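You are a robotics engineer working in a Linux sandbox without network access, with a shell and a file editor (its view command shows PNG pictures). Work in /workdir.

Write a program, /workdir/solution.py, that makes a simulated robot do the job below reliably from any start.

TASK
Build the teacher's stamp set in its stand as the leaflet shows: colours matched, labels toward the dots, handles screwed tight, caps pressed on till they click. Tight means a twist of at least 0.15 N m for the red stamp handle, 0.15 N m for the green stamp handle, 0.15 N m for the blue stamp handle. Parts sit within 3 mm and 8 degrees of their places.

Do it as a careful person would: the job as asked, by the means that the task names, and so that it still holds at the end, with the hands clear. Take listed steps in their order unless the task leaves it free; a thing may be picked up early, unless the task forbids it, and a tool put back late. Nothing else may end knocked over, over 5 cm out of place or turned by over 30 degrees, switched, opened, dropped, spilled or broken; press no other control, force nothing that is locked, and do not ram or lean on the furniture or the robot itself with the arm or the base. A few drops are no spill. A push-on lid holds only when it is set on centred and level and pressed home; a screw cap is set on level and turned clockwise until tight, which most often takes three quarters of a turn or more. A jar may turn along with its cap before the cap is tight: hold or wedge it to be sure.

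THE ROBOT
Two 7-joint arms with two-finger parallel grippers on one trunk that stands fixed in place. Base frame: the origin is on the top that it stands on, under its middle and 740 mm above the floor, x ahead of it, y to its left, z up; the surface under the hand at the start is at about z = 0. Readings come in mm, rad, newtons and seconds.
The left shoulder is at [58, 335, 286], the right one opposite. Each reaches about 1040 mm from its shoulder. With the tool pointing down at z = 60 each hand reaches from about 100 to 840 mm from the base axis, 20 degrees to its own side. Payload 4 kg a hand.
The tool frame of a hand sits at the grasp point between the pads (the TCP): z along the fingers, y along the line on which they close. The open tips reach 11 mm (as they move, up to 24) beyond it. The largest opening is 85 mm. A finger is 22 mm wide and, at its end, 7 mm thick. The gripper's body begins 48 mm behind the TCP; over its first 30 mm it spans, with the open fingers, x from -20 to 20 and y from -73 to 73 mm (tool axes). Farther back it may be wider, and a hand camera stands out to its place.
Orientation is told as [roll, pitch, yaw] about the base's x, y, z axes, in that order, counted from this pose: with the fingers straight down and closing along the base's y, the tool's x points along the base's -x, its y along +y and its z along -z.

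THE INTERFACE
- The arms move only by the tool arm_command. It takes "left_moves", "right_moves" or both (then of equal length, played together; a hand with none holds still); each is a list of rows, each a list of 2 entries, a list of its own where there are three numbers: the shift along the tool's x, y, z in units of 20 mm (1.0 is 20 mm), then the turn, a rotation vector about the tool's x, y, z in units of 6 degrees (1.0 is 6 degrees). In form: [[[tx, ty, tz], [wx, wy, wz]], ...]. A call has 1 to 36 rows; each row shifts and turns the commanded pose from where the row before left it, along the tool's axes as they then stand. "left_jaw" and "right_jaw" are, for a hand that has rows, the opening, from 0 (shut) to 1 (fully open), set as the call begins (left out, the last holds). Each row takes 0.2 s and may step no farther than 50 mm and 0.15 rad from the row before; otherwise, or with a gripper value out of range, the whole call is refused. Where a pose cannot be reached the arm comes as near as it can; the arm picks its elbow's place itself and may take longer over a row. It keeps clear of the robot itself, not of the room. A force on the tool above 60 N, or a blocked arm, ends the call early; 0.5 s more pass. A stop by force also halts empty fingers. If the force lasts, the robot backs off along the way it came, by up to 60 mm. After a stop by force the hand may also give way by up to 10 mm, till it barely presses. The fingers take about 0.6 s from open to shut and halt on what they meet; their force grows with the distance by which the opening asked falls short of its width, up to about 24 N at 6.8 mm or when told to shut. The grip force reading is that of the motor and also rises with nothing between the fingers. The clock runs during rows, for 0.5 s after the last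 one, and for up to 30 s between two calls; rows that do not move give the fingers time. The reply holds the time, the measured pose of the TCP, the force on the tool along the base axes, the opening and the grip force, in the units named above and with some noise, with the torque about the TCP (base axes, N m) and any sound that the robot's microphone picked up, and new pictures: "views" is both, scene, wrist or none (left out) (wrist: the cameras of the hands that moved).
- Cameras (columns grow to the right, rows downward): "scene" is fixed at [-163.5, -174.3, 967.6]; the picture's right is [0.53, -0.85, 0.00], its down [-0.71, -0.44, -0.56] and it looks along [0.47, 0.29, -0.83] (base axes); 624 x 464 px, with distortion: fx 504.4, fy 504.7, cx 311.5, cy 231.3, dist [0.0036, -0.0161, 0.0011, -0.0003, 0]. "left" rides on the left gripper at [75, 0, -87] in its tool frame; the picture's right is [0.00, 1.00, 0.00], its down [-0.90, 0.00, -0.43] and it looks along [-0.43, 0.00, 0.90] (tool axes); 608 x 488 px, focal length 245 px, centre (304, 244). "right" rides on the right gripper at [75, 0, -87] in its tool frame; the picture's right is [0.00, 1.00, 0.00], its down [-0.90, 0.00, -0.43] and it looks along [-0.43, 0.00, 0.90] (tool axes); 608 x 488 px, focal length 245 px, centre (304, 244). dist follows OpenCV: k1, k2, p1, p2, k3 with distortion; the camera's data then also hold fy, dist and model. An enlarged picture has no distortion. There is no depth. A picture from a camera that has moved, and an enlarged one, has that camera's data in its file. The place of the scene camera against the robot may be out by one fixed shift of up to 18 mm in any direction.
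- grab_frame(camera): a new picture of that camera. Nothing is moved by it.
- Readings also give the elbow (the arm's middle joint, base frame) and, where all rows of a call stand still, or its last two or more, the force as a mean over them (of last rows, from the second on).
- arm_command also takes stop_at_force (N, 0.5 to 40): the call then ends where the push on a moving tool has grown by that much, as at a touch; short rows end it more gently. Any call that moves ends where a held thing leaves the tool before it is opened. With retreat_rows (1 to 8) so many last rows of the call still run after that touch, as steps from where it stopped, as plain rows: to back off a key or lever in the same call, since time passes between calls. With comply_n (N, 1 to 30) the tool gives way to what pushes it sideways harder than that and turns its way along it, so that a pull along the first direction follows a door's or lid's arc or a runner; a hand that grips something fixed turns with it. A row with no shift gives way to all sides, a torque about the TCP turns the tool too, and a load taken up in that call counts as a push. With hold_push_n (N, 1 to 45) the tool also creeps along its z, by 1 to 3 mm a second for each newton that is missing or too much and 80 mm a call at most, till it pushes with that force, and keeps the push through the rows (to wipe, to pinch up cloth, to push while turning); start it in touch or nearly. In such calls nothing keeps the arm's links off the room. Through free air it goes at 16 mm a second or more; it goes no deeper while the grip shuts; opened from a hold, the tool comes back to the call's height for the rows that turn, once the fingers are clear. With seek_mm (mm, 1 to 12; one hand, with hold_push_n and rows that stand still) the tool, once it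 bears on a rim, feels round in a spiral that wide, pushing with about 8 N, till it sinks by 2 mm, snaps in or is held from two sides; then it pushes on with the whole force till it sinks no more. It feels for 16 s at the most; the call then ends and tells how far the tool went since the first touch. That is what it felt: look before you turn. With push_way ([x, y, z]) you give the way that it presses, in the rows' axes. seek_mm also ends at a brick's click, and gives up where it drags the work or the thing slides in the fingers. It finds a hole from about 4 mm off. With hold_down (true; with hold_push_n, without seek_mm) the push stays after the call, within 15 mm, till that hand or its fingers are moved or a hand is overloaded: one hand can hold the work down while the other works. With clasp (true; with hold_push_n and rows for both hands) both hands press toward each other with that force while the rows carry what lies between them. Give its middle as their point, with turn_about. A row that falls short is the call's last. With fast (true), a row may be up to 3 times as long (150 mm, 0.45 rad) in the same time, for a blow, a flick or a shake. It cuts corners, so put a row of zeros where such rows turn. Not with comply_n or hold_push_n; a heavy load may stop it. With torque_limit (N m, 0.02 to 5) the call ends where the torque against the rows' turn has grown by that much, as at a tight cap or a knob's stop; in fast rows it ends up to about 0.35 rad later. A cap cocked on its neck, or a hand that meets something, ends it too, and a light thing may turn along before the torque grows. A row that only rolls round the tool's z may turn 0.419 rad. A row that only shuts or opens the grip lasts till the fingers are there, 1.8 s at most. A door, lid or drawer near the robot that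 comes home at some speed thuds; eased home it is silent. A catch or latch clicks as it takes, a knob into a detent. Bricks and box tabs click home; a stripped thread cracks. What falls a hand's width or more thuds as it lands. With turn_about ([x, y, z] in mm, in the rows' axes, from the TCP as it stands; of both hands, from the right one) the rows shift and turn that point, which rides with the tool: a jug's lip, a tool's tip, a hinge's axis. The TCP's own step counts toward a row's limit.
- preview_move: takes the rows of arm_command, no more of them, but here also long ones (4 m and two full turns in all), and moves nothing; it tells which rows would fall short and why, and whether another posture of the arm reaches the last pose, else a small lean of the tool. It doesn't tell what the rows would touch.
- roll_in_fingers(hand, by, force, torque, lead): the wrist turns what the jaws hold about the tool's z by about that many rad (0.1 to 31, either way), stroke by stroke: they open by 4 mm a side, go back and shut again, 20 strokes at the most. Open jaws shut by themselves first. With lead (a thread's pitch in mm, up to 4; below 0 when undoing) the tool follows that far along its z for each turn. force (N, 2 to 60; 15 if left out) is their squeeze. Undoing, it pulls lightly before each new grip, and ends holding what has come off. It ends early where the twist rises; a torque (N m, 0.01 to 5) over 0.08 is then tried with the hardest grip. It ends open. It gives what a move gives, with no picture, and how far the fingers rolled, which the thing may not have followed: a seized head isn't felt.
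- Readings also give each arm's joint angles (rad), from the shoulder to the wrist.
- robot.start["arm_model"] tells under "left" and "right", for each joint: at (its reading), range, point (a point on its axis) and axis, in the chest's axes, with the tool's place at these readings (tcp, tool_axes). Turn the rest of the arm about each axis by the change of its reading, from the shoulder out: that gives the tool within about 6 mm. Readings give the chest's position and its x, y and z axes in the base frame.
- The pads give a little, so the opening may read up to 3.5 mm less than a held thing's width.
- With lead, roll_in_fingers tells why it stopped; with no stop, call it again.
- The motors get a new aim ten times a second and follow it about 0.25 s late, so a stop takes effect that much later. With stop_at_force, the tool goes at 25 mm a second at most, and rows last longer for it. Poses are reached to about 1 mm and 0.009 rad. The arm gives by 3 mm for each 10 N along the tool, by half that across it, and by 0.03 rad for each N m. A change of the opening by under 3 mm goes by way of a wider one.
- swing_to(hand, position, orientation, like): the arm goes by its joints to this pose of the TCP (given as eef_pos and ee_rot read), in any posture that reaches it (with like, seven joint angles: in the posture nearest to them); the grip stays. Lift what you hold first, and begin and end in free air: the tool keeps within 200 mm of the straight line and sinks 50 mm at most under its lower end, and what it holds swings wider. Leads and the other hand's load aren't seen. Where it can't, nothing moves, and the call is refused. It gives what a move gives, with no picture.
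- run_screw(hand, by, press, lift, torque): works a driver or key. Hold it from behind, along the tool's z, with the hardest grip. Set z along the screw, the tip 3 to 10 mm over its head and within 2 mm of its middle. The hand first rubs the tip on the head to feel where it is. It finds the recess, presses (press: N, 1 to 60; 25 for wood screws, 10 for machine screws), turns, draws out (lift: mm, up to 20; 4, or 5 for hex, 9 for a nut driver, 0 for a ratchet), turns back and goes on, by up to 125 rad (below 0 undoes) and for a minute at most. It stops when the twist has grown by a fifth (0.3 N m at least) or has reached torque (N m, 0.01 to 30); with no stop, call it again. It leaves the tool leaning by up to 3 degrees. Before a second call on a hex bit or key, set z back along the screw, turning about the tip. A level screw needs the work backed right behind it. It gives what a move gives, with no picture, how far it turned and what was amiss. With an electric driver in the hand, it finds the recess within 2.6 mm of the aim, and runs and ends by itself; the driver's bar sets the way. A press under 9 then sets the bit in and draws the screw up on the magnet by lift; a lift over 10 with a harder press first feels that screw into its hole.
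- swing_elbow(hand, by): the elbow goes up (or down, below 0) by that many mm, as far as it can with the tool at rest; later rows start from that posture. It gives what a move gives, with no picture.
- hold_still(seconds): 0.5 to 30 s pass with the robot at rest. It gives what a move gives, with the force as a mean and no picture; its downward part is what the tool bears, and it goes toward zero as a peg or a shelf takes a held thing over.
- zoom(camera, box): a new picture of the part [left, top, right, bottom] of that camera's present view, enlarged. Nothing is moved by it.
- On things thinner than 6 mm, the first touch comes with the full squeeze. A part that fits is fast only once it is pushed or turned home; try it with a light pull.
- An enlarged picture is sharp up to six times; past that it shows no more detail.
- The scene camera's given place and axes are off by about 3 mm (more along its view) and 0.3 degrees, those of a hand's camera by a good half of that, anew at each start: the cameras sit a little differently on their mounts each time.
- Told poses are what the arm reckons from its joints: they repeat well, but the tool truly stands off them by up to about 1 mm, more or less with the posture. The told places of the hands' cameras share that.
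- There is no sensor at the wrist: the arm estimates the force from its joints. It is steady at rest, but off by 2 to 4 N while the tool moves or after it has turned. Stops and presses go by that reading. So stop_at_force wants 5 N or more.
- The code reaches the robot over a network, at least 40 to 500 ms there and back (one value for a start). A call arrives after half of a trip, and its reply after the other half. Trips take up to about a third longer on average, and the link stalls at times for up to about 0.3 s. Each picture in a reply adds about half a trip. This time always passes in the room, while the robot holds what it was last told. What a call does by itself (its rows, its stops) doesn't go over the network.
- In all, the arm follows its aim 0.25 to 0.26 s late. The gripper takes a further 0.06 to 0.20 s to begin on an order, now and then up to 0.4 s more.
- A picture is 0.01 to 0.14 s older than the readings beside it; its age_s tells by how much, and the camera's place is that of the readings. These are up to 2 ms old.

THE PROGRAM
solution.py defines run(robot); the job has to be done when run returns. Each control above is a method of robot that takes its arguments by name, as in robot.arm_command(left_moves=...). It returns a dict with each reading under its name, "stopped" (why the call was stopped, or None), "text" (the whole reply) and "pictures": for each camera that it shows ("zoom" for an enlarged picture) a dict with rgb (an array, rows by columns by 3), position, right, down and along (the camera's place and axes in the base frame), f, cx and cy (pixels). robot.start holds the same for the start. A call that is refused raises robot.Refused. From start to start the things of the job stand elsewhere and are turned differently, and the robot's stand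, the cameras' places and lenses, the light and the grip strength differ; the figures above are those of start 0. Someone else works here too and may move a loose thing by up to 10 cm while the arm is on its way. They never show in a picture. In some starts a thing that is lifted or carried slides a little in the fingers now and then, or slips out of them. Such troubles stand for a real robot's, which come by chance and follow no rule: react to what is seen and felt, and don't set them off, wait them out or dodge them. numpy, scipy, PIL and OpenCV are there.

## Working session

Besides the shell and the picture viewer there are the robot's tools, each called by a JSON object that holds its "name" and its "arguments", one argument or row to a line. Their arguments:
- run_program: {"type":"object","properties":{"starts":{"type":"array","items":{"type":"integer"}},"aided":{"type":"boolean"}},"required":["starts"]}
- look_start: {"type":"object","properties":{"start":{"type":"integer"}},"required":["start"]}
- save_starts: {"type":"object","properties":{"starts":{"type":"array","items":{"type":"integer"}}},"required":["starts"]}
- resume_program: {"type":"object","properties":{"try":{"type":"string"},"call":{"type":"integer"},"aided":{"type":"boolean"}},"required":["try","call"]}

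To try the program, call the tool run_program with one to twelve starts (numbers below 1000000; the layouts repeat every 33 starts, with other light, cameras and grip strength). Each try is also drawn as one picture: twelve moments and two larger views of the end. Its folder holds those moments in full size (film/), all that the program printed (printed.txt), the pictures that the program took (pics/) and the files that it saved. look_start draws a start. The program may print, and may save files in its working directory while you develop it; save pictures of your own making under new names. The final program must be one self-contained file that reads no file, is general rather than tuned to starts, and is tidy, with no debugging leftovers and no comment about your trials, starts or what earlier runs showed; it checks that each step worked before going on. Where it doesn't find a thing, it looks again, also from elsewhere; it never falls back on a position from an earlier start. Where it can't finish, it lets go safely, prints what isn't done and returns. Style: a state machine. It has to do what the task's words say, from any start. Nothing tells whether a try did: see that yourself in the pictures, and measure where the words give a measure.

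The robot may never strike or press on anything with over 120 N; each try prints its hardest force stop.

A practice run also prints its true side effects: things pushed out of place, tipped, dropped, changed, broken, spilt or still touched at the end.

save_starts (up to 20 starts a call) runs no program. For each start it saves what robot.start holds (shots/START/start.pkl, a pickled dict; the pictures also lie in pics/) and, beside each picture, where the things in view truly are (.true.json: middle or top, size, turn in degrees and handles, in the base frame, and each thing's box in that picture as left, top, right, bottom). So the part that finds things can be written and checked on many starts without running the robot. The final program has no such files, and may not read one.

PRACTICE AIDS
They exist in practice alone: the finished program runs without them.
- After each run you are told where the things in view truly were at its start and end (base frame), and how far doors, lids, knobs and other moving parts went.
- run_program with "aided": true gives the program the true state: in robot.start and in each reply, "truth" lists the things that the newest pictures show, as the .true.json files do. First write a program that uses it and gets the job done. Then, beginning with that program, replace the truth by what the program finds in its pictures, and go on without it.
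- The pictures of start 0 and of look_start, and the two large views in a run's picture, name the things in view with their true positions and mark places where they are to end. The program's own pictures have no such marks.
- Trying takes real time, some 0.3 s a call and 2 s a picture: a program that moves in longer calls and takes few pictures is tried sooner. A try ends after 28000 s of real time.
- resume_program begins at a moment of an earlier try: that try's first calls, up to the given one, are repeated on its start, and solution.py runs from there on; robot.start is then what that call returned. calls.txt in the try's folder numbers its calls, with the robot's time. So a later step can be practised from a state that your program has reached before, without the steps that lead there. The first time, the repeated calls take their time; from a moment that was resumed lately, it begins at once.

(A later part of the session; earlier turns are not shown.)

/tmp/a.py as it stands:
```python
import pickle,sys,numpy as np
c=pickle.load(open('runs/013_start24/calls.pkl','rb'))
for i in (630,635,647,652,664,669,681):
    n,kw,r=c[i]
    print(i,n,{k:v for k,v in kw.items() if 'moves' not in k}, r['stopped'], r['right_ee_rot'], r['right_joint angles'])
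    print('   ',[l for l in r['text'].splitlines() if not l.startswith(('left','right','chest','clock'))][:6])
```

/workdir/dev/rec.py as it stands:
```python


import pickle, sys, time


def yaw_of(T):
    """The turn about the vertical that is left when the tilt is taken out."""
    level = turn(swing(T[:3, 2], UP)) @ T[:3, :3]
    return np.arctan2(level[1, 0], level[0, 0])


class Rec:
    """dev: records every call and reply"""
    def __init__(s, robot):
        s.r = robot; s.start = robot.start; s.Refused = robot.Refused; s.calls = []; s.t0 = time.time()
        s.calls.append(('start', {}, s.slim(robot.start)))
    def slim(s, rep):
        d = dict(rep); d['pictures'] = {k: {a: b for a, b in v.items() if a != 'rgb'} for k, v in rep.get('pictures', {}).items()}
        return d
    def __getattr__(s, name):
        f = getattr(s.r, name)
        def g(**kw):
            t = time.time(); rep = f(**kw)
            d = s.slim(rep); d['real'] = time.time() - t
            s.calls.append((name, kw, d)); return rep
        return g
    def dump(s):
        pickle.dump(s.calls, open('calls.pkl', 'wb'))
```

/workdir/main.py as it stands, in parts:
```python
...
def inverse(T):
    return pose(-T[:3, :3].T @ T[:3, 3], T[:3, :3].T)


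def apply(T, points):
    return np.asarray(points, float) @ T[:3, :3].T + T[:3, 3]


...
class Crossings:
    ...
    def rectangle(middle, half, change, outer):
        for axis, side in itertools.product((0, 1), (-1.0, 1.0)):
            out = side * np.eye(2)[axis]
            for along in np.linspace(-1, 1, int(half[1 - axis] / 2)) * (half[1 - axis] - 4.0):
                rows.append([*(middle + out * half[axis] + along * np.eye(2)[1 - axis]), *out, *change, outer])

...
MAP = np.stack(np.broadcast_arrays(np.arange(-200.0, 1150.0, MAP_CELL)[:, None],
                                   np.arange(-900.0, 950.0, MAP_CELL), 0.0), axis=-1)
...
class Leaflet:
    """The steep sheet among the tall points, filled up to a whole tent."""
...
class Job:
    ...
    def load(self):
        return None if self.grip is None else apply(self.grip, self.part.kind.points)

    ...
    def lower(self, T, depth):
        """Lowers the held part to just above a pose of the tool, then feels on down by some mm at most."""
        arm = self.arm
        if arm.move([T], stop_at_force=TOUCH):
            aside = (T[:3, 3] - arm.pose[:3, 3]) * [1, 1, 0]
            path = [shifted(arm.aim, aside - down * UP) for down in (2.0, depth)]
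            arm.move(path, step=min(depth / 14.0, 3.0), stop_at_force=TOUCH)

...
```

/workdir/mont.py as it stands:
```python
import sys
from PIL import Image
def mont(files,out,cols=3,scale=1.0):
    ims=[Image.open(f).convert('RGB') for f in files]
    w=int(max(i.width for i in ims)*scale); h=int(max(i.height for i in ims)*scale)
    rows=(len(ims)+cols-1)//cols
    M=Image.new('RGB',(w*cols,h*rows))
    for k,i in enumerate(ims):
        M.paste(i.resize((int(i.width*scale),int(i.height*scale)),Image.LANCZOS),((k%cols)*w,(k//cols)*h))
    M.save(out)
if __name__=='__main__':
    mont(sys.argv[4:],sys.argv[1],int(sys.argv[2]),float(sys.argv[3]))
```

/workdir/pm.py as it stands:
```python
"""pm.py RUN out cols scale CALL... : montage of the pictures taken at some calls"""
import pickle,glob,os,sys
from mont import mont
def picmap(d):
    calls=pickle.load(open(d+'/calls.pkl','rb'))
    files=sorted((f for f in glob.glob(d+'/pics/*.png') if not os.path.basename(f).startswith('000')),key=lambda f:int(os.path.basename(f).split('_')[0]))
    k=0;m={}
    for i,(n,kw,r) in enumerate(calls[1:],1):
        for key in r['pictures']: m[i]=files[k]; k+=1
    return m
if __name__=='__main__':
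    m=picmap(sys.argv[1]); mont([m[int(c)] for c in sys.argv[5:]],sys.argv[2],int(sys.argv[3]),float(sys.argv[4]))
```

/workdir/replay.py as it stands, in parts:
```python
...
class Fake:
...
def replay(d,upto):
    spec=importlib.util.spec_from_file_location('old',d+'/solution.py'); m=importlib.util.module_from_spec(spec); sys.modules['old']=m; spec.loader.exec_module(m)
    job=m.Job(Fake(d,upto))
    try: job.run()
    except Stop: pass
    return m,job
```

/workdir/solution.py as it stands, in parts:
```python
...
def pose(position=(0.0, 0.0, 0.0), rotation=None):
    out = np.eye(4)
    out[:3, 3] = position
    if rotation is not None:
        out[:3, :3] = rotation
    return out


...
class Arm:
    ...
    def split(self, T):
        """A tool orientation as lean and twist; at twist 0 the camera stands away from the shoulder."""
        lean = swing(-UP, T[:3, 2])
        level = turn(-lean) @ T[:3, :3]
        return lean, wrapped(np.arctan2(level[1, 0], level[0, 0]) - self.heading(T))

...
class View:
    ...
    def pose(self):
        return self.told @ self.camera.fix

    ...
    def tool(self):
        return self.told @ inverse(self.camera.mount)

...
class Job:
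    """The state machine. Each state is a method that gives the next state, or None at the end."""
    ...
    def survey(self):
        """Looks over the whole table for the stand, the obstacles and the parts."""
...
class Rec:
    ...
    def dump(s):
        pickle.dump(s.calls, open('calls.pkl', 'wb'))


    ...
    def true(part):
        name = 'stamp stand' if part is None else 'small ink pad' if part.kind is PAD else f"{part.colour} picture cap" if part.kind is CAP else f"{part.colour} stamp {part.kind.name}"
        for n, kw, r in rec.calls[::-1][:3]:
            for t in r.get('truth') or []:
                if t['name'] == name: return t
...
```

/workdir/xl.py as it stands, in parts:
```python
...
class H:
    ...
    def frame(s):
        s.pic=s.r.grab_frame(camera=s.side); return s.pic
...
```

```bash
cd /workdir; ./lg.sh 024_start199 395 490 190 2>/dev/null | head -120; cat lg.sh; python pm.py runs/024_start199 v/a.png 3 0.7 458 468 470 472 476 482
```

```text
[396 683s]    move l stop=7.0 at [274.3 166.9 120.6] off [ 0.1  0.1 -0.1] w 28.7 F [1.1, -1.0, 0.9] togoal [-0.1 -0.1] h 68.9  
[397 686s]    move l X stop=7.0 at [274.8 166.4 108.8] off [ 0.7 -0.3  7.1] w 28.7 F [-0.5, 0.3, 0.5] togoal [0.6 0.1] h 57.1 TOUCH 
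[398 688s]    move l hold=6.0 at [275.  166.3 108.7] w 28.7 F [-1.0, 0.4, 5.3] togoal [0.8 0.1] h 57.0  
[398 688s] SCREW green handle left
[401 758s]    roll 17.104  strokes 6 at [273.8 167.  103.3]
[402 783s]    roll 2.094 the twist at the wrist rose to the torque asked for strokes 3 at [273.7 166.8 103.5]
[404 785s] VERIFY green handle left
[406 787s]    fit_stand (325.5,123.7,-0.2 y88.9 t0.0) q 1.00 ERR [-0.5  0.7 -0.2] true y89.0 t0
[407 787s]    trace green handle (274.5,166.7,52.9 y89.8 t0.0) moved [-0.2 -0.1 -0.1] 0.9d q 0.67 ERR [ 0.5 -0.3 -0.1] true y-15.0 t0
[407 787s] NEXT_PART green handle left
[407 787s] FIND red handle left
[407 787s]    best_hint [472. 253.  17.] [1141. 1125.] None v0
[410 792s]    raise_elbow l swing_elbow 59 j [-0.15  0.28 -0.91  2.26  0.34  0.72  2.1 ] elbow [170. 354. 691.] want [117. 290. 701.] 
[416 799s]    identify red handle (446.3,253.5,10.2 y-14.4 t78.2) q 0.97 ERR [-0.4  0.6 -0.5] true y112.0 t77 
[416 799s]    settled (446.3,253.5,10.2 y-14.4 t78.2) ERR [-0.4  0.6 -0.5] true y112.0 t77
[416 799s] PICK red handle left
[416 799s]    grasp 10.7 right az -172 pitch 120 w 29 slack 14.0
[422 817s]    retrace (447.7,253.1,10.9 y-13.9 t77.8) moved [1.7 0.3 0.3] 0.7d q 0.95 ERR [1.  0.1 0.4] true y112.0 t77
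[424 821s]    move r stop=7.0 at [474.  250.5  30.9] off [0.1 0.5 1.6] w 43.2 F [-0.9, 0.1, 1.5]  
[425 823s]    move r open=0.0 at [473.7 250.5  30.9] w 28.7 F [-1.0, 0.1, 1.0]  
[427 824s] CHECK_GRIP red handle right
[428 824s]    trace_held (418.0,255.1,146.2 y-13.7 t76.6) moved [-2.6  0.3  0.9] 2.2d q 0.84 ERR [ 1.1 -0.5  0.3] true y113.0 t77
[428 824s] SET_DOWN red handle right
[428 824s]    spots 60 (213.2,-11.4,14.3 y-60.0 t90.0) (189.2,-11.4,14.3 y-60.0 t90.0)
[431 833s]    trace_held (215.1,-12.4,148.4 y-59.7 t91.6) moved [ 0.1 -0.1 -0.2] 1.4d q 0.78 ERR [ 0.9 -0.   0.7] true y36.0 t91
[433 840s]    move r stop=7.0 at [232.3 -36.7  34.6] off [-0.  -0.2 -0.3] w 28.7 F [-0.4, -2.2, 0.2] foot [213.2 -11.5  20.2]  
[434 843s]    move r X stop=7.0 at [232.4 -35.8  29.1] off [ 0.1  0.5 10.2] w 28.7 F [-0.8, 1.3, 1.3] foot [213.2 -10.6  14.7] TOUCH 
[437 846s] FIND red handle right
[437 846s]    best_hint [232. -35.  14.] [] handle v0
[445 854s]    identify red handle (215.4,-7.8,12.2 y-67.6 t83.5) q 0.98 ERR [ 1.4 -0.1  1.1] true y48.0 t83 
[445 854s]    settled (215.4,-7.8,12.2 y-67.6 t83.5) ERR [ 1.4 -0.1  1.1] true y48.0 t83
[445 854s] PICK red handle right
[445 854s]    grasp 5.8 right az -164 pitch 45 w 29 slack 14.0
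[449 862s]    retrace (215.8,-8.3,12.2 y-65.7 t83.6) moved [ 0.5  0.  -0.4] 1.7d q 0.99 ERR [ 1.8 -0.6  1.1] true y48.0 t83
[451 866s]    move r stop=7.0 at [244.1 -45.   28.2] off [-0.2 -0.6  0.2] w 42.9 F [1.3, -0.5, -0.6]  
[452 867s]    move r open=0.0 at [243.9 -45.   28.2] w 28.7 F [1.1, -0.6, -0.3]  
[454 869s] CHECK_GRIP red handle right
[455 869s]    trace_held (233.2,-29.7,149.3 y-67.7 t85.6) moved [-0.7 -0.2  0.8] 2.2d q 0.93 ERR [ 1.2 -1.1  1.3] true y48.0 t83
[455 869s] SET_DOWN red handle right
[455 869s]    spots 60 (616.0,-180.0,0.0 y0.0 t0.0) (544.0,-180.0,0.0 y-30.0 t0.0)
[458 880s]    trace_held (621.3,-179.3,85.7 y-0.1 t6.5) moved [ 1.5 -0.   0.7] 6.7d q 1.00 ERR [ 1.4 -0.   1.5] true y160.0 t2
[460 885s]    move r stop=7.0 at [ 605.7 -182.9   55.5] off [-0.5  0.1  0.6] w 28.7 F [-0.1, 0.5, 0.5] foot [ 615.8 -180.2    6.7]  
[461 888s]    move r X stop=7.0 at [ 607.4 -183.1   50.4] off [ 0.7 -0.1 11.5] w 28.7 F [-1.1, -1.0, 1.2] foot [ 617.6 -180.4    1.6] TOUCH 
[464 891s] FIND red handle right
[464 891s]    best_hint [ 617. -180.   33.] [] handle v0
[472 899s]    identify red handle (615.3,-181.8,1.0 y121.3 t0.1) q 0.99 ERR [ 0.3 -0.7  1. ] true y160.0 t0 
[472 899s]    settled (615.3,-181.7,1.0 y122.0 t0.0) ERR [ 0.3 -0.7  1. ] true y160.0 t0
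[472 899s] PICK red handle right
[472 899s]    grasp 0.0 right az 149 pitch 0 w 29 slack 14.0
[476 909s]    retrace (615.4,-181.3,1.5 y121.9 t0.0) moved [ 0.5  0.1 -0.4] 0.2d q 0.97 ERR [ 0.4 -0.3  1.5] true y160.0 t0
[478 913s]    move r stop=7.0 at [ 614.5 -181.2   52.2] off [-0.9  0.1 -0.9] w 42.3 F [-0.2, 1.1, 1.3]  
[479 914s]    move r open=0.0 at [ 614.6 -181.4   52.3] w 28.7 F [-0.6, 0.9, 2.2]  
[481 916s] CHECK_GRIP red handle right
[482 916s]    trace_held (615.6,-181.9,71.6 y122.0 t0.4) moved [-0.1 -0.  -0.5] 0.2d q 0.97 ERR [0.8 0.1 0.6] true y160.0 t0
[482 916s] CARRY red handle right
[485 921s]    fit_stand (331.1,147.9,-0.2 y76.8 t0.0) q 0.01 ERR [ 5.1 24.9 -0.2] true y89.0 t0
[485 921s]    fit_stand (475.5,195.7,0.0 y60.0 t0.0) q 0.00 ERR [149.5  72.7   0. ] true y89.0 t0
[485 921s]    fit_stand (484.5,195.7,0.0 y150.0 t0.0) q 0.00 ERR [158.5  72.7  -0. ] true y89.0 t0
[485 921s]    fit_stand (475.5,195.7,0.0 y-120.0 t0.0) q 0.00 ERR [149.5  72.7  -0. ] true y89.0 t0
[485 921s]    fit_stand (484.5,195.7,0.0 y-30.0 t0.0) q 0.00 ERR [158.5  72.7   0. ] true y89.0 t0
[485 921s] CARRY red handle right
[488 923s]    fit_stand (322.9,135.1,-1.3 y72.5 t0.0) q 0.06 ERR [-3.1 12.1 -1.3] true y89.0 t0
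[488 923s]    fit_stand (481.5,189.7,0.0 y60.0 t0.0) q 0.00 ERR [155.5  66.7   0. ] true y89.0 t0
[488 923s]    fit_stand (490.5,189.7,0.0 y150.0 t0.0) q 0.00 ERR [164.5  66.7  -0. ] true y89.0 t0
[488 923s]    fit_stand (481.5,189.7,0.0 y-120.0 t0.0) q 0.00 ERR [155.5  66.7  -0. ] true y89.0 t0
[488 923s]    fit_stand (490.5,189.7,0.0 y-30.0 t0.0) q 0.00 ERR [164.5  66.7   0. ] true y89.0 t0
[488 923s] CARRY red handle right
#!/bin/bash
awk -v a=$2 -v b=$3 '{n=substr($1,2)+0} n>=a&&n<=b' /workdir/runs/$1/log.txt | sed 's/ cpu [0-9]* real [0-9]*//; s/the force on the tool changed by as much as was as/TOUCH/' | cut -c1-${4:-190}
```

View /workdir/v/a.png

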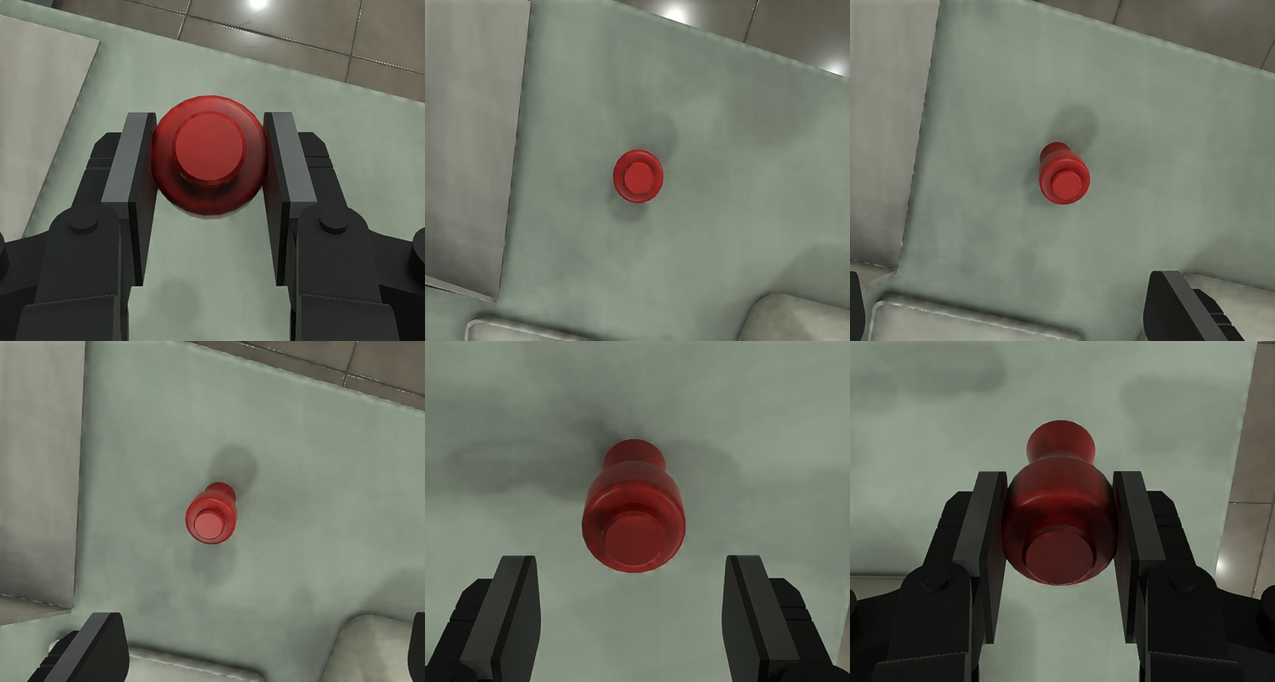

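```bash
cd /workdir; cat v/s199.txt; ls runs/024_start199 runs/024_start199/film | head -40; python - <<'E'
import pickle
c=pickle.load(open('runs/024_start199/calls.pkl','rb'))
print(type(c),len(c)); print(type(c[0]), [type(x) for x in c[0]] if not isinstance(c[0],dict) else c[0].keys())
E
```

```text
runs/024_start199:
calls.pkl
calls.txt
film
film.png
log.txt
pics
printed.txt
solution.py

runs/024_start199/film:
00_0s.png
01_54s.png
02_94s.png
03_157s.png
04_251s.png
05_409s.png
06_619s.png
07_885s.png
08_1090s.png
09_1344s.png
10_1572s.png
11_1843s.png
<class 'list'> 1177
<class 'tuple'> [<class 'str'>, <class 'dict'>, <class 'dict'>]
```

```bash
cd /workdir; sleep 100; cat v/s199.txt; python - <<'E'
import pickle,numpy as np
c=pickle.load(open('runs/024_start199/calls.pkl','rb'))
for i in range(455,487):
    n,a,r=c[i]
    t=r.get('truth') or []
    lf=[x for x in t if 'leaf' in str(x.get('name','')).lower()]
    print(i,n,{k:(len(v) if isinstance(v,list) and 'moves' in k else v) for k,v in a.items() if k not in('box',)}, np.round(r.get('right_eef_pos',[0]),0), np.round(r.get('right_ee_rot',[0]),2), np.round(r.get('right_elbow',[0])), lf and {k:v for k,v in lf[0].items() if k not in('name','box','size')})
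E
```

```text
v/snap_024_start199_417.pkl check_grip red handle
v/snap_024_start199_428.pkl set_down red handle
v/snap_024_start199_446.pkl check_grip red handle
v/snap_024_start199_456.pkl find red handle
455 zoom {'camera': 'right'} [0] [0] [0] {'centre': [590.0, 110.0, 133.0], 'yaw': -90.0, 'tilt': 0, 'foot_top_z': [0.0, 265.0]}
456 preview_move {'right_moves': 17} [0] [0] [0] {'centre': [590.0, 110.0, 133.0], 'yaw': -90.0, 'tilt': 0, 'foot_top_z': [0.0, 265.0]}
457 arm_command {'right_moves': 16} [ 605. -184.  132.] [ 0.01  0.82 -2.86] [ 283. -273.  638.] {'centre': [590.0, 110.0, 133.0], 'yaw': -90.0, 'tilt': 0, 'foot_top_z': [0.0, 265.0]}
458 zoom {'camera': 'right'} [0] [0] [0] {'centre': [590.0, 110.0, 133.0], 'yaw': -90.0, 'tilt': 0, 'foot_top_z': [0.0, 265.0]}
459 arm_command {'right_moves': 1} [ 606. -183.  132.] [ 0.01  0.71 -2.86] [ 272. -277.  646.] {'centre': [590.0, 110.0, 133.0], 'yaw': -90.0, 'tilt': 0, 'foot_top_z': [0.0, 265.0]}
460 arm_command {'stop_at_force': 7.0, 'right_moves': 2} [ 606. -183.   56.] [ 0.01  0.71 -2.86] [ 335. -255.  595.] []
461 arm_command {'stop_at_force': 7.0, 'right_moves': 15} [ 607. -183.   50.] [ 0.01  0.71 -2.86] [ 340. -253.  591.] []
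462 arm_command {'right_moves': 4, 'right_jaw': 0.45529411764705885} [ 606. -184.   51.] [ 0.01  0.71 -2.86] [ 340. -254.  591.] []
463 preview_move {'right_moves': 3} [0] [0] [0] []
464 arm_command {'right_moves': 4} [ 578. -191.   97.] [ 0.01  0.71 -2.86] [ 292. -268.  631.] []
465 preview_move {'right_moves': 9} [0] [0] [0] []
466 arm_command {'right_moves': 8} [ 566. -195.  174.] [ 0.    0.   -2.88] [ 301. -284.  628.] []
467 arm_command {'right_moves': 4, 'right_jaw': 1.0} [ 566. -194.  174.] [ 0.    0.   -2.88] [ 301. -284.  628.] []
468 zoom {'camera': 'right'} [0] [0] [0] []
469 arm_command {'right_moves': 3} [ 614. -147.  174.] [ 0.   -0.   -2.88] [ 339. -255.  592.] {'centre': [593.0, 119.0, 133.0], 'yaw': -89.0, 'tilt': 0, 'foot_top_z': [0.0, 265.0]}
470 zoom {'camera': 'right'} [0] [0] [0] {'centre': [593.0, 119.0, 133.0], 'yaw': -89.0, 'tilt': 0, 'foot_top_z': [0.0, 265.0]}
471 arm_command {'right_moves': 3} [ 631. -213.  174.] [-0.01 -0.   -2.88] [ 346. -289.  592.] []
472 zoom {'camera': 'right'} [0] [0] [0] []
473 arm_command {'right_moves': 4, 'right_jaw': 0.5007726698309438} [ 631. -213.  174.] [-0.01 -0.   -2.88] [ 346. -289.  592.] []
474 preview_move {'right_moves': 14} [0] [0] [0] []
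475 arm_command {'right_moves': 13} [ 615. -182.   97.] [-0.    0.   -1.55] [ 378. -317.  562.] []
476 zoom {'camera': 'right'} [0] [0] [0] []
477 arm_command {'right_moves': 3} [ 615. -182.   97.] [-0.    0.   -1.55] [ 377. -316.  562.] []
478 arm_command {'stop_at_force': 7.0, 'right_moves': 1} [ 614. -181.   52.] [-0.    0.   -1.55] [ 393. -312.  542.] []
479 arm_command {'right_moves': 4, 'right_jaw': 0.0} [ 615. -181.   52.] [-0.    0.   -1.55] [ 393. -313.  542.] []
480 preview_move {'right_moves': 3} [0] [0] [0] []
481 arm_command {'right_moves': 4} [ 615. -182.  124.] [-0.01  0.   -1.55] [ 369. -318.  571.] {'centre': [577.0, 121.0, 135.0], 'yaw': -92.0, 'tilt': 1, 'foot_top_z': [0.0, 270.0]}
482 zoom {'camera': 'right'} [0] [0] [0] {'centre': [577.0, 120.0, 135.0], 'yaw': -92.0, 'tilt': 1, 'foot_top_z': [0.0, 269.0]}
483 preview_move {'right_moves': 18} [0] [0] [0] {'centre': [577.0, 120.0, 134.0], 'yaw': -93.0, 'tilt': 1, 'foot_top_z': [0.0, 268.0]}
484 arm_command {'right_moves': 18} [253.  52. 181.] [-0.01  0.   -2.13] [ 188. -202.  666.] {'centre': [404.0, 244.0, 137.0], 'yaw': -103.0, 'tilt': 68, 'foot_top_z': [-2.0, 275.0]}
485 grab_frame {'camera': 'right'} [0] [0] [0] {'centre': [404.0, 244.0, 137.0], 'yaw': -103.0, 'tilt': 68, 'foot_top_z': [-2.0, 275.0]}
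486 preview_move {'right_moves': 4} [0] [0] [0] {'centre': [404.0, 245.0, 137.0], 'yaw': -103.0, 'tilt': 68, 'foot_top_z': [-2.0, 275.0]}
```

```bash
cd /workdir; ./build.sh >/dev/null; cat build.sh; python - <<'E'
import snap,numpy as np,main as m
job=snap.load('v/snap_024_start199_456.pkl')
L=job.world.leaflet
print(np.round(L.frame,2),L.ends,L.slope)
print([np.round(m.apply(L.frame,[e,0,0])) for e in L.ends])
E=job.world.edges; T=E[E[:,2]>40]
loc=m.apply(m.inverse(L.frame),T)
print(np.histogram(loc[:,0],bins=np.arange(-400,400,20)))
import matplotlib
E
```

```text
#!/bin/bash
cd /workdir
cat src/*.py > main.py
if [ "$1" = dev ]; then shift; cat main.py dev/rec.py $(for a in "$@"; do echo dev/$a.py; done) > solution.py; else cp main.py solution.py; fi
python3 -c "import ast;ast.parse(open('solution.py').read())"
[[  0.     1.     0.   491.07]
 [ -1.     0.     0.   172.95]
 [  0.    -0.     1.     0.  ]
 [  0.     0.     0.     1.  ]] (np.float64(-152.3736610168908), np.float64(150.08064880904453)) 0.5748691928728389
[array([491., 325.,   0.]), array([491.,  23.,   0.])]
(array([  0,   0,   0,   0,   0,   0,   0,   3,  20,  38,  41,  28,  38,
       132, 183, 149, 170, 174, 182, 169, 155, 203, 149, 128,  80,  25,
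        24,  44,   8,  51,  33,  20,  85,  68,   0,   0,   0,   0,   0]), array([-400, -380, -360, -340, -320, -300, -280, -260, -240, -220, -200,
       -180, -160, -140, -120, -100,  -80,  -60,  -40,  -20,    0,   20,
         40,   60,   80,  100,  120,  140,  160,  180,  200,  220,  240,
        260,  280,  300,  320,  340,  360,  380]))Traceback (most recent call last):
  File "<stdin>", line 9, in <module>
ModuleNotFoundError: No module named 'matplotlib'
```

```bash
cd /workdir; python - <<'E'
import json,glob
S=set()
for f in glob.glob('shots/*/pics/*scene*.true.json'):
    t=json.load(open(f))
    t=t if isinstance(t,list) else t.get('things',t)
    for x in (t if isinstance(t,list) else t.values()):
        if 'leaf' in str(x.get('name','')).lower(): S.add(tuple(x.get('size',[])))
print(S)
E
cat replay.py; ls runs | tr '\n' ' '
cat > edg.py <<'E'
"""edg.py RUN.. -> v/edges_<run>.pkl: the survey's edges and the leaflet's truth"""
import sys,pickle,numpy as np,replay,importlib.util,os
for d in sys.argv[1:]:
    out=f"v/edges_{d.split('/')[-1]}.pkl"
    if os.path.exists(out): continue
    spec=importlib.util.spec_from_file_location('old',d+'/solution.py'); m=importlib.util.module_from_spec(spec); sys.modules['old']=m; spec.loader.exec_module(m)
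    try:
        fake=replay.Fake(d,10**9); job=m.Job(fake); job.seek_stand=lambda *a:True
        st=[]; add=job.world.add_station
        def add_station(views):
            add(views); st.append((len(job.world.edges),views[0].pose.copy(),views[0].tool.copy()))
        job.world.add_station=add_station
        job.survey()
    except Exception as e:
        print(d,'ERR',repr(e)[:100]); continue
    c=pickle.load(open(d+'/calls.pkl','rb'))
    lf=next(x for n,a,r in c for x in (r.get('truth') or []) if 'leaf' in str(x.get('name','')).lower())
    w=job.world
    pickle.dump(dict(edges=w.edges,table=w.table,seen=w.seen,truth=lf,stations=st),open(out,'wb'))
    print(d,len(w.edges),flush=True)
E
time python edg.py runs/024_start199
```

```text
{(420.0, 193.0, 265.0)}
"""replay(run_dir, call) -> (module, job) : replays the run's own solution.py on its recorded replies up to a call"""
import pickle,glob,os,sys,importlib.util,numpy as np,cv2
class Stop(Exception): pass
class Fake:
    class Refused(Exception): pass
    def __init__(s,d,upto):
        s.calls=pickle.load(open(d+'/calls.pkl','rb')); s.i=0; s.upto=upto; s.k=0
        s.files=sorted((f for f in glob.glob(d+'/pics/*.png') if not os.path.basename(f).startswith('000')),key=lambda f:int(os.path.basename(f).split('_')[0]))
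        s.start=dict(s.calls[0][2]); s.start['pictures']={k:dict(v,rgb=cv2.imread(f'{d}/pics/000_{k}.png')[...,::-1].copy()) for k,v in s.start['pictures'].items()}
    def __getattr__(s,name):
        if name.startswith('_'): raise AttributeError(name)
        def g(**kw):
            if s.i>=s.upto: raise Stop()
            n,k,r=s.calls[s.i+1]
            if n!=name:
                if name=='preview_move': raise s.Refused()
                raise RuntimeError(f'diverged at {s.i+1}: {name} vs {n}')
            s.i+=1; r=dict(r); pics={}
            for key,v in r['pictures'].items():
                pics[key]=dict(v,rgb=cv2.imread(s.files[s.k])[...,::-1].copy()); s.k+=1
            r['pictures']=pics; return r
        return g
def replay(d,upto):
    spec=importlib.util.spec_from_file_location('old',d+'/solution.py'); m=importlib.util.module_from_spec(spec); sys.modules['old']=m; spec.loader.exec_module(m)
    job=m.Job(Fake(d,upto))
    try: job.run()
    except Stop: pass
    return m,job
003_start5 004_start5 005_start5 006_start5 007_start5 008_start5 009_start0 009_start1 009_start20 009_start30 009_start5 009_start9 010_start0 010_start4 011_start0 011_start1 011_start20 011_start4 011_start5 011_start9 012_start1 012_start14 012_start20 012_start26 013_start13 013_start16 013_start2 013_start22 013_start24 013_start26 013_start3 013_start30 013_start31 013_start5 013_start6 013_start9 014_start10 014_start11 014_start7 014_start8 015_start103 015_start106 015_start107 015_start109 015_start110 015_start111 015_start114 015_start116 015_start117 015_start118 015_start120 015_start99 016_start110 017_start107 017_start140 017_start41 017_start74 017_start8 018_start107 018_start11 018_start110 018_start41 018_start44 018_start8 019_start107 019_start41 019_start44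 019_start8 020_start134 020_start143 020_start146 020_start152 020_start155 020_start157 020_start158 020_start159 020_start160 020_start161 020_start164 020_start173 021_start161 022_start155 023_start173 024_start199 024_start201 024_start203 024_start204 024_start206 024_start211 024_start214 024_start220 024_start221 024_start227 024_start228 024_start229 runs/024_start199 8672
real	0m8.080s
user	0m9.733s
sys	0m0.628s
```

```bash
cd /workdir; export OMP_NUM_THREADS=1 OPENBLAS_NUM_THREADS=1; (python edg.py runs/024_* runs/020_* runs/019_* > v/e1.txt 2>&1 &) ; python edg.py runs/015_* runs/013_* runs/014_* runs/012_* > v/e2.txt 2>&1; sleep 5; grep -c . v/e1.txt v/e2.txt; grep ERR v/e1.txt v/e2.txt
cat > lfe.py <<'E'
import glob,pickle,numpy as np,main as m,sys
def truth_frame(t):
    yaw=np.radians(t['yaw']); c=np.array(t['centre'],float)
    return c,yaw
for f in sorted(glob.glob('v/edges_*.pkl')):
    s=pickle.load(open(f,'rb')); E=s['edges']; L=m.Leaflet(E[E[:,2]>40]); c,yaw=truth_frame(s['truth'])
    n=int(f.split('start')[1][:-4])
    if L.frame is None: print(f,'NONE'); continue
    loc=m.apply(m.inverse(L.frame),c*[1,1,0]); dy=np.degrees((np.arctan2(L.frame[1,0],L.frame[0,0])-yaw+np.pi/2)%np.pi-np.pi/2)
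    print(f[8:-4].ljust(14),'lay',str(n%33).ljust(2),'beyond ends',np.round([(loc[0]-210)-L.ends[0],L.ends[1]-(loc[0]+210)]),'back',round(loc[1]),'dyaw',round(dy,1),'slope',round(L.slope,3), s['truth']['centre'][:2])
E
python lfe.py
```

```text
v/e1.txt:27
v/e2.txt:32
012_start1     lay 1  beyond ends [   7. -122.] back 99 dyaw -0.2 slope 0.59 [590.0, 110.0]
012_start14    lay 14 beyond ends [ -2. -82.] back 100 dyaw 0.0 slope 0.578 [597.0, 149.0]
012_start20    lay 20 beyond ends [-1.  9.] back 99 dyaw 0.4 slope 0.58 [490.0, -140.0]
012_start26    lay 26 beyond ends [6. 3.] back 98 dyaw 0.5 slope 0.574 [461.0, 294.0]
013_start13    lay 13 beyond ends [  7. -72.] back 100 dyaw -0.2 slope 0.576 [595.0, 157.0]
013_start16    lay 16 beyond ends [5. 5.] back 99 dyaw 0.4 slope 0.57 [400.0, 291.0]
013_start2     lay 2  beyond ends [ 8. -2.] back 101 dyaw -0.2 slope 0.57 [437.0, 303.0]
013_start22    lay 22 beyond ends [4. 7.] back 102 dyaw -0.0 slope 0.577 [490.0, -140.0]
013_start24    lay 24 beyond ends [8. 6.] back 101 dyaw -0.4 slope 0.578 [420.0, 295.0]
013_start26    lay 26 beyond ends [6. 3.] back 99 dyaw 0.5 slope 0.575 [461.0, 294.0]
013_start3     lay 3  beyond ends [10.  4.] back 99 dyaw -0.2 slope 0.564 [546.0, 231.0]
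013_start30    lay 30 beyond ends [ 2. -4.] back 100 dyaw 0.4 slope 0.571 [591.0, 318.0]
013_start31    lay 31 beyond ends [-12.   7.] back 101 dyaw -0.8 slope 0.584 [590.0, 260.0]
013_start5     lay 5  beyond ends [ 6. -5.] back 101 dyaw 0.1 slope 0.581 [469.0, 291.0]
013_start6     lay 6  beyond ends [ 5. -7.] back 102 dyaw 0.5 slope 0.573 [554.0, 219.0]
013_start9     lay 9  beyond ends [9. 6.] back 97 dyaw -0.1 slope 0.571 [472.0, 297.0]
014_start10    lay 10 beyond ends [10.  7.] back 100 dyaw 0.1 slope 0.578 [440.0, 290.0]
014_start11    lay 11 beyond ends [8. 8.] back 100 dyaw 0.2 slope 0.575 [440.0, 290.0]
014_start7     lay 7  beyond ends [-11.   6.] back 100 dyaw -0.2 slope 0.566 [590.0, 260.0]
014_start8     lay 8  beyond ends [6. 4.] back 100 dyaw 0.4 slope 0.581 [395.0, 280.0]
015_start103   lay 4  beyond ends [6. 7.] back 101 dyaw 0.7 slope 0.577 [545.0, 199.0]
015_start106   lay 7  beyond ends [5. 5.] back 100 dyaw -0.5 slope 0.585 [590.0, 260.0]
015_start107   lay 8  beyond ends [ 6. -2.] back 99 dyaw 0.3 slope 0.582 [395.0, 280.0]
015_start109   lay 10 beyond ends [8. 6.] back 101 dyaw 0.2 slope 0.57 [440.0, 290.0]
015_start110   lay 11 beyond ends [8. 5.] back 97 dyaw -0.5 slope 0.582 [440.0, 290.0]
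015_start111   lay 12 beyond ends [-2. -4.] back 100 dyaw -0.1 slope 0.575 [490.0, 110.0]
015_start114   lay 15 beyond ends [7. 3.] back 99 dyaw -0.0 slope 0.573 [490.0, 60.0]
015_start116   lay 17 beyond ends [ 6. -5.] back 99 dyaw 0.8 slope 0.557 [549.0, 96.0]
015_start117   lay 18 beyond ends [10.  5.] back 98 dyaw -0.6 slope 0.575 [454.0, 297.0]
015_start118   lay 19 beyond ends [7. 6.] back 101 dyaw 0.2 slope 0.583 [442.0, 297.0]
015_start120   lay 21 beyond ends [10. -2.] back 99 dyaw -0.7 slope 0.569 [430.0, 302.0]
015_start99    lay 0  beyond ends [4. 2.] back 101 dyaw -0.0 slope 0.585 [550.0, 196.0]
019_start107   lay 8  beyond ends [12. -2.] back 98 dyaw 0.5 slope 0.581 [395.0, 280.0]
019_start41    lay 8  beyond ends [7. 6.] back 96 dyaw 0.6 slope 0.571 [395.0, 280.0]
019_start44    lay 11 beyond ends [9. 5.] back 100 dyaw 0.5 slope 0.575 [440.0, 290.0]
019_start8     lay 8  beyond ends [6. 5.] back 100 dyaw 0.4 slope 0.579 [395.0, 280.0]
020_start134   lay 2  beyond ends [6. 8.] back 98 dyaw -0.2 slope 0.568 [437.0, 303.0]
020_start143   lay 11 beyond ends [ 8. -2.] back 102 dyaw 0.2 slope 0.585 [440.0, 290.0]
020_start146   lay 14 beyond ends [  5. -90.] back 98 dyaw 0.6 slope 0.566 [597.0, 149.0]
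020_start152   lay 20 beyond ends [-1.  6.] back 101 dyaw -0.0 slope 0.582 [490.0, -140.0]
020_start155   lay 23 beyond ends [8. 5.] back 99 dyaw -0.3 slope 0.581 [416.0, 295.0]
020_start157   lay 25 beyond ends [ -3. -77.] back 102 dyaw 0.4 slope 0.578 [602.0, 167.0]
020_start158   lay 26 beyond ends [7. 7.] back 99 dyaw 0.5 slope 0.58 [461.0, 294.0]
020_start159   lay 27 beyond ends [-2.  7.] back 99 dyaw 0.5 slope 0.583 [500.0, 137.0]
020_start160   lay 28 beyond ends [10. -3.] back 96 dyaw -0.4 slope 0.574 [448.0, 294.0]
020_start161   lay 29 beyond ends [8. 7.] back 98 dyaw 0.1 slope 0.569 [499.0, 149.0]
020_start164   lay 32 beyond ends [ 8. -3.] back 102 dyaw -0.1 slope 0.582 [383.0, 290.0]
020_start173   lay 8  beyond ends [9. 5.] back 98 dyaw 0.2 slope 0.579 [395.0, 280.0]
024_start199   lay 1  beyond ends [   5. -127.] back 99 dyaw -0.1 slope 0.575 [590.0, 110.0]
024_start201   lay 3  beyond ends [8. 3.] back 98 dyaw -0.3 slope 0.564 [546.0, 230.0]
024_start203   lay 5  beyond ends [ 7. -4.] back 101 dyaw -0.2 slope 0.58 [469.0, 291.0]
024_start204   lay 6  beyond ends [8. 8.] back 100 dyaw 0.1 slope 0.572 [553.0, 220.0]
024_start206   lay 8  beyond ends [10.  3.] back 100 dyaw 0.2 slope 0.574 [395.0, 280.0]
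024_start211   lay 13 beyond ends [  3. -83.] back 101 dyaw 0.0 slope 0.577 [595.0, 157.0]
024_start214   lay 16 beyond ends [12. -1.] back 99 dyaw 0.4 slope 0.577 [400.0, 291.0]
024_start220   lay 22 beyond ends [ 3. -6.] back 101 dyaw 0.5 slope 0.582 [490.0, -140.0]
024_start221   lay 23 beyond ends [7. 6.] back 98 dyaw -0.2 slope 0.571 [416.0, 295.0]
024_start227   lay 29 beyond ends [8. 6.] back 100 dyaw 0.3 slope 0.572 [499.0, 149.0]
024_start228   lay 30 beyond ends [-9.  3.] back 101 dyaw 0.6 slope 0.578 [591.0, 318.0]
024_start229   lay 31 beyond ends [ 5. -4.] back 100 dyaw 0.0 slope 0.578 [590.0, 260.0]
```

```bash
cd /workdir; cat > lfp.py <<'E'
import glob,pickle,numpy as np,main as m,sys,cv2
rows=[]
for name in sys.argv[1:]:
    s=pickle.load(open(f'v/edges_{name}.pkl','rb')); E=s['edges']; L=m.Leaflet(E[E[:,2]>40]); c=np.array(s['truth']['centre'],float)
    loc=m.apply(m.inverse(L.frame),E); c=m.apply(m.inverse(L.frame),c*[1,1,0])
    a=np.full((330,700,3),255,np.uint8); b=a.copy()
    M=m.apply(m.inverse(L.frame),m.MAP.reshape(-1,3))
    for p,t,se in zip(M,s['table'].ravel(),s['seen'].ravel()):
        x,y=int(p[0]-c[0]+350),int(260-p[1])
        cv2.rectangle(b,(x-4,y-4),(x+4,y+4),(200,255,200) if t else (225,225,225) if se else (255,255,255),-1)
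    on=np.abs(loc[:,1]-L.slope*loc[:,2])*0.87<4
    for p,o in zip(loc,on):
        x=int(p[0]-c[0]+350)
        if -30<p[1]<220: cv2.circle(a,(x,int(310-p[2])),1,(0,0,255) if o else (255,120,0),-1)
        cv2.circle(b,(x,int(260-p[1])),1,(0,0,255) if o else (255,120,0),-1)
    for im in (a,b):
        for e in (-210,210): cv2.line(im,(350+e,0),(350+e,330),(0,160,0))
        for e in L.ends: cv2.line(im,(int(350+e-c[0]),0),(int(350+e-c[0]),330),(0,0,0))
    cv2.putText(a,name,(5,20),0,.6,(0,0,0))
    rows.append(np.hstack([a,b]))
cv2.imwrite('v/a.png',np.vstack(rows))
E
python lfp.py 024_start199 020_start146 024_start211 013_start31
```

```text
(no output)
```

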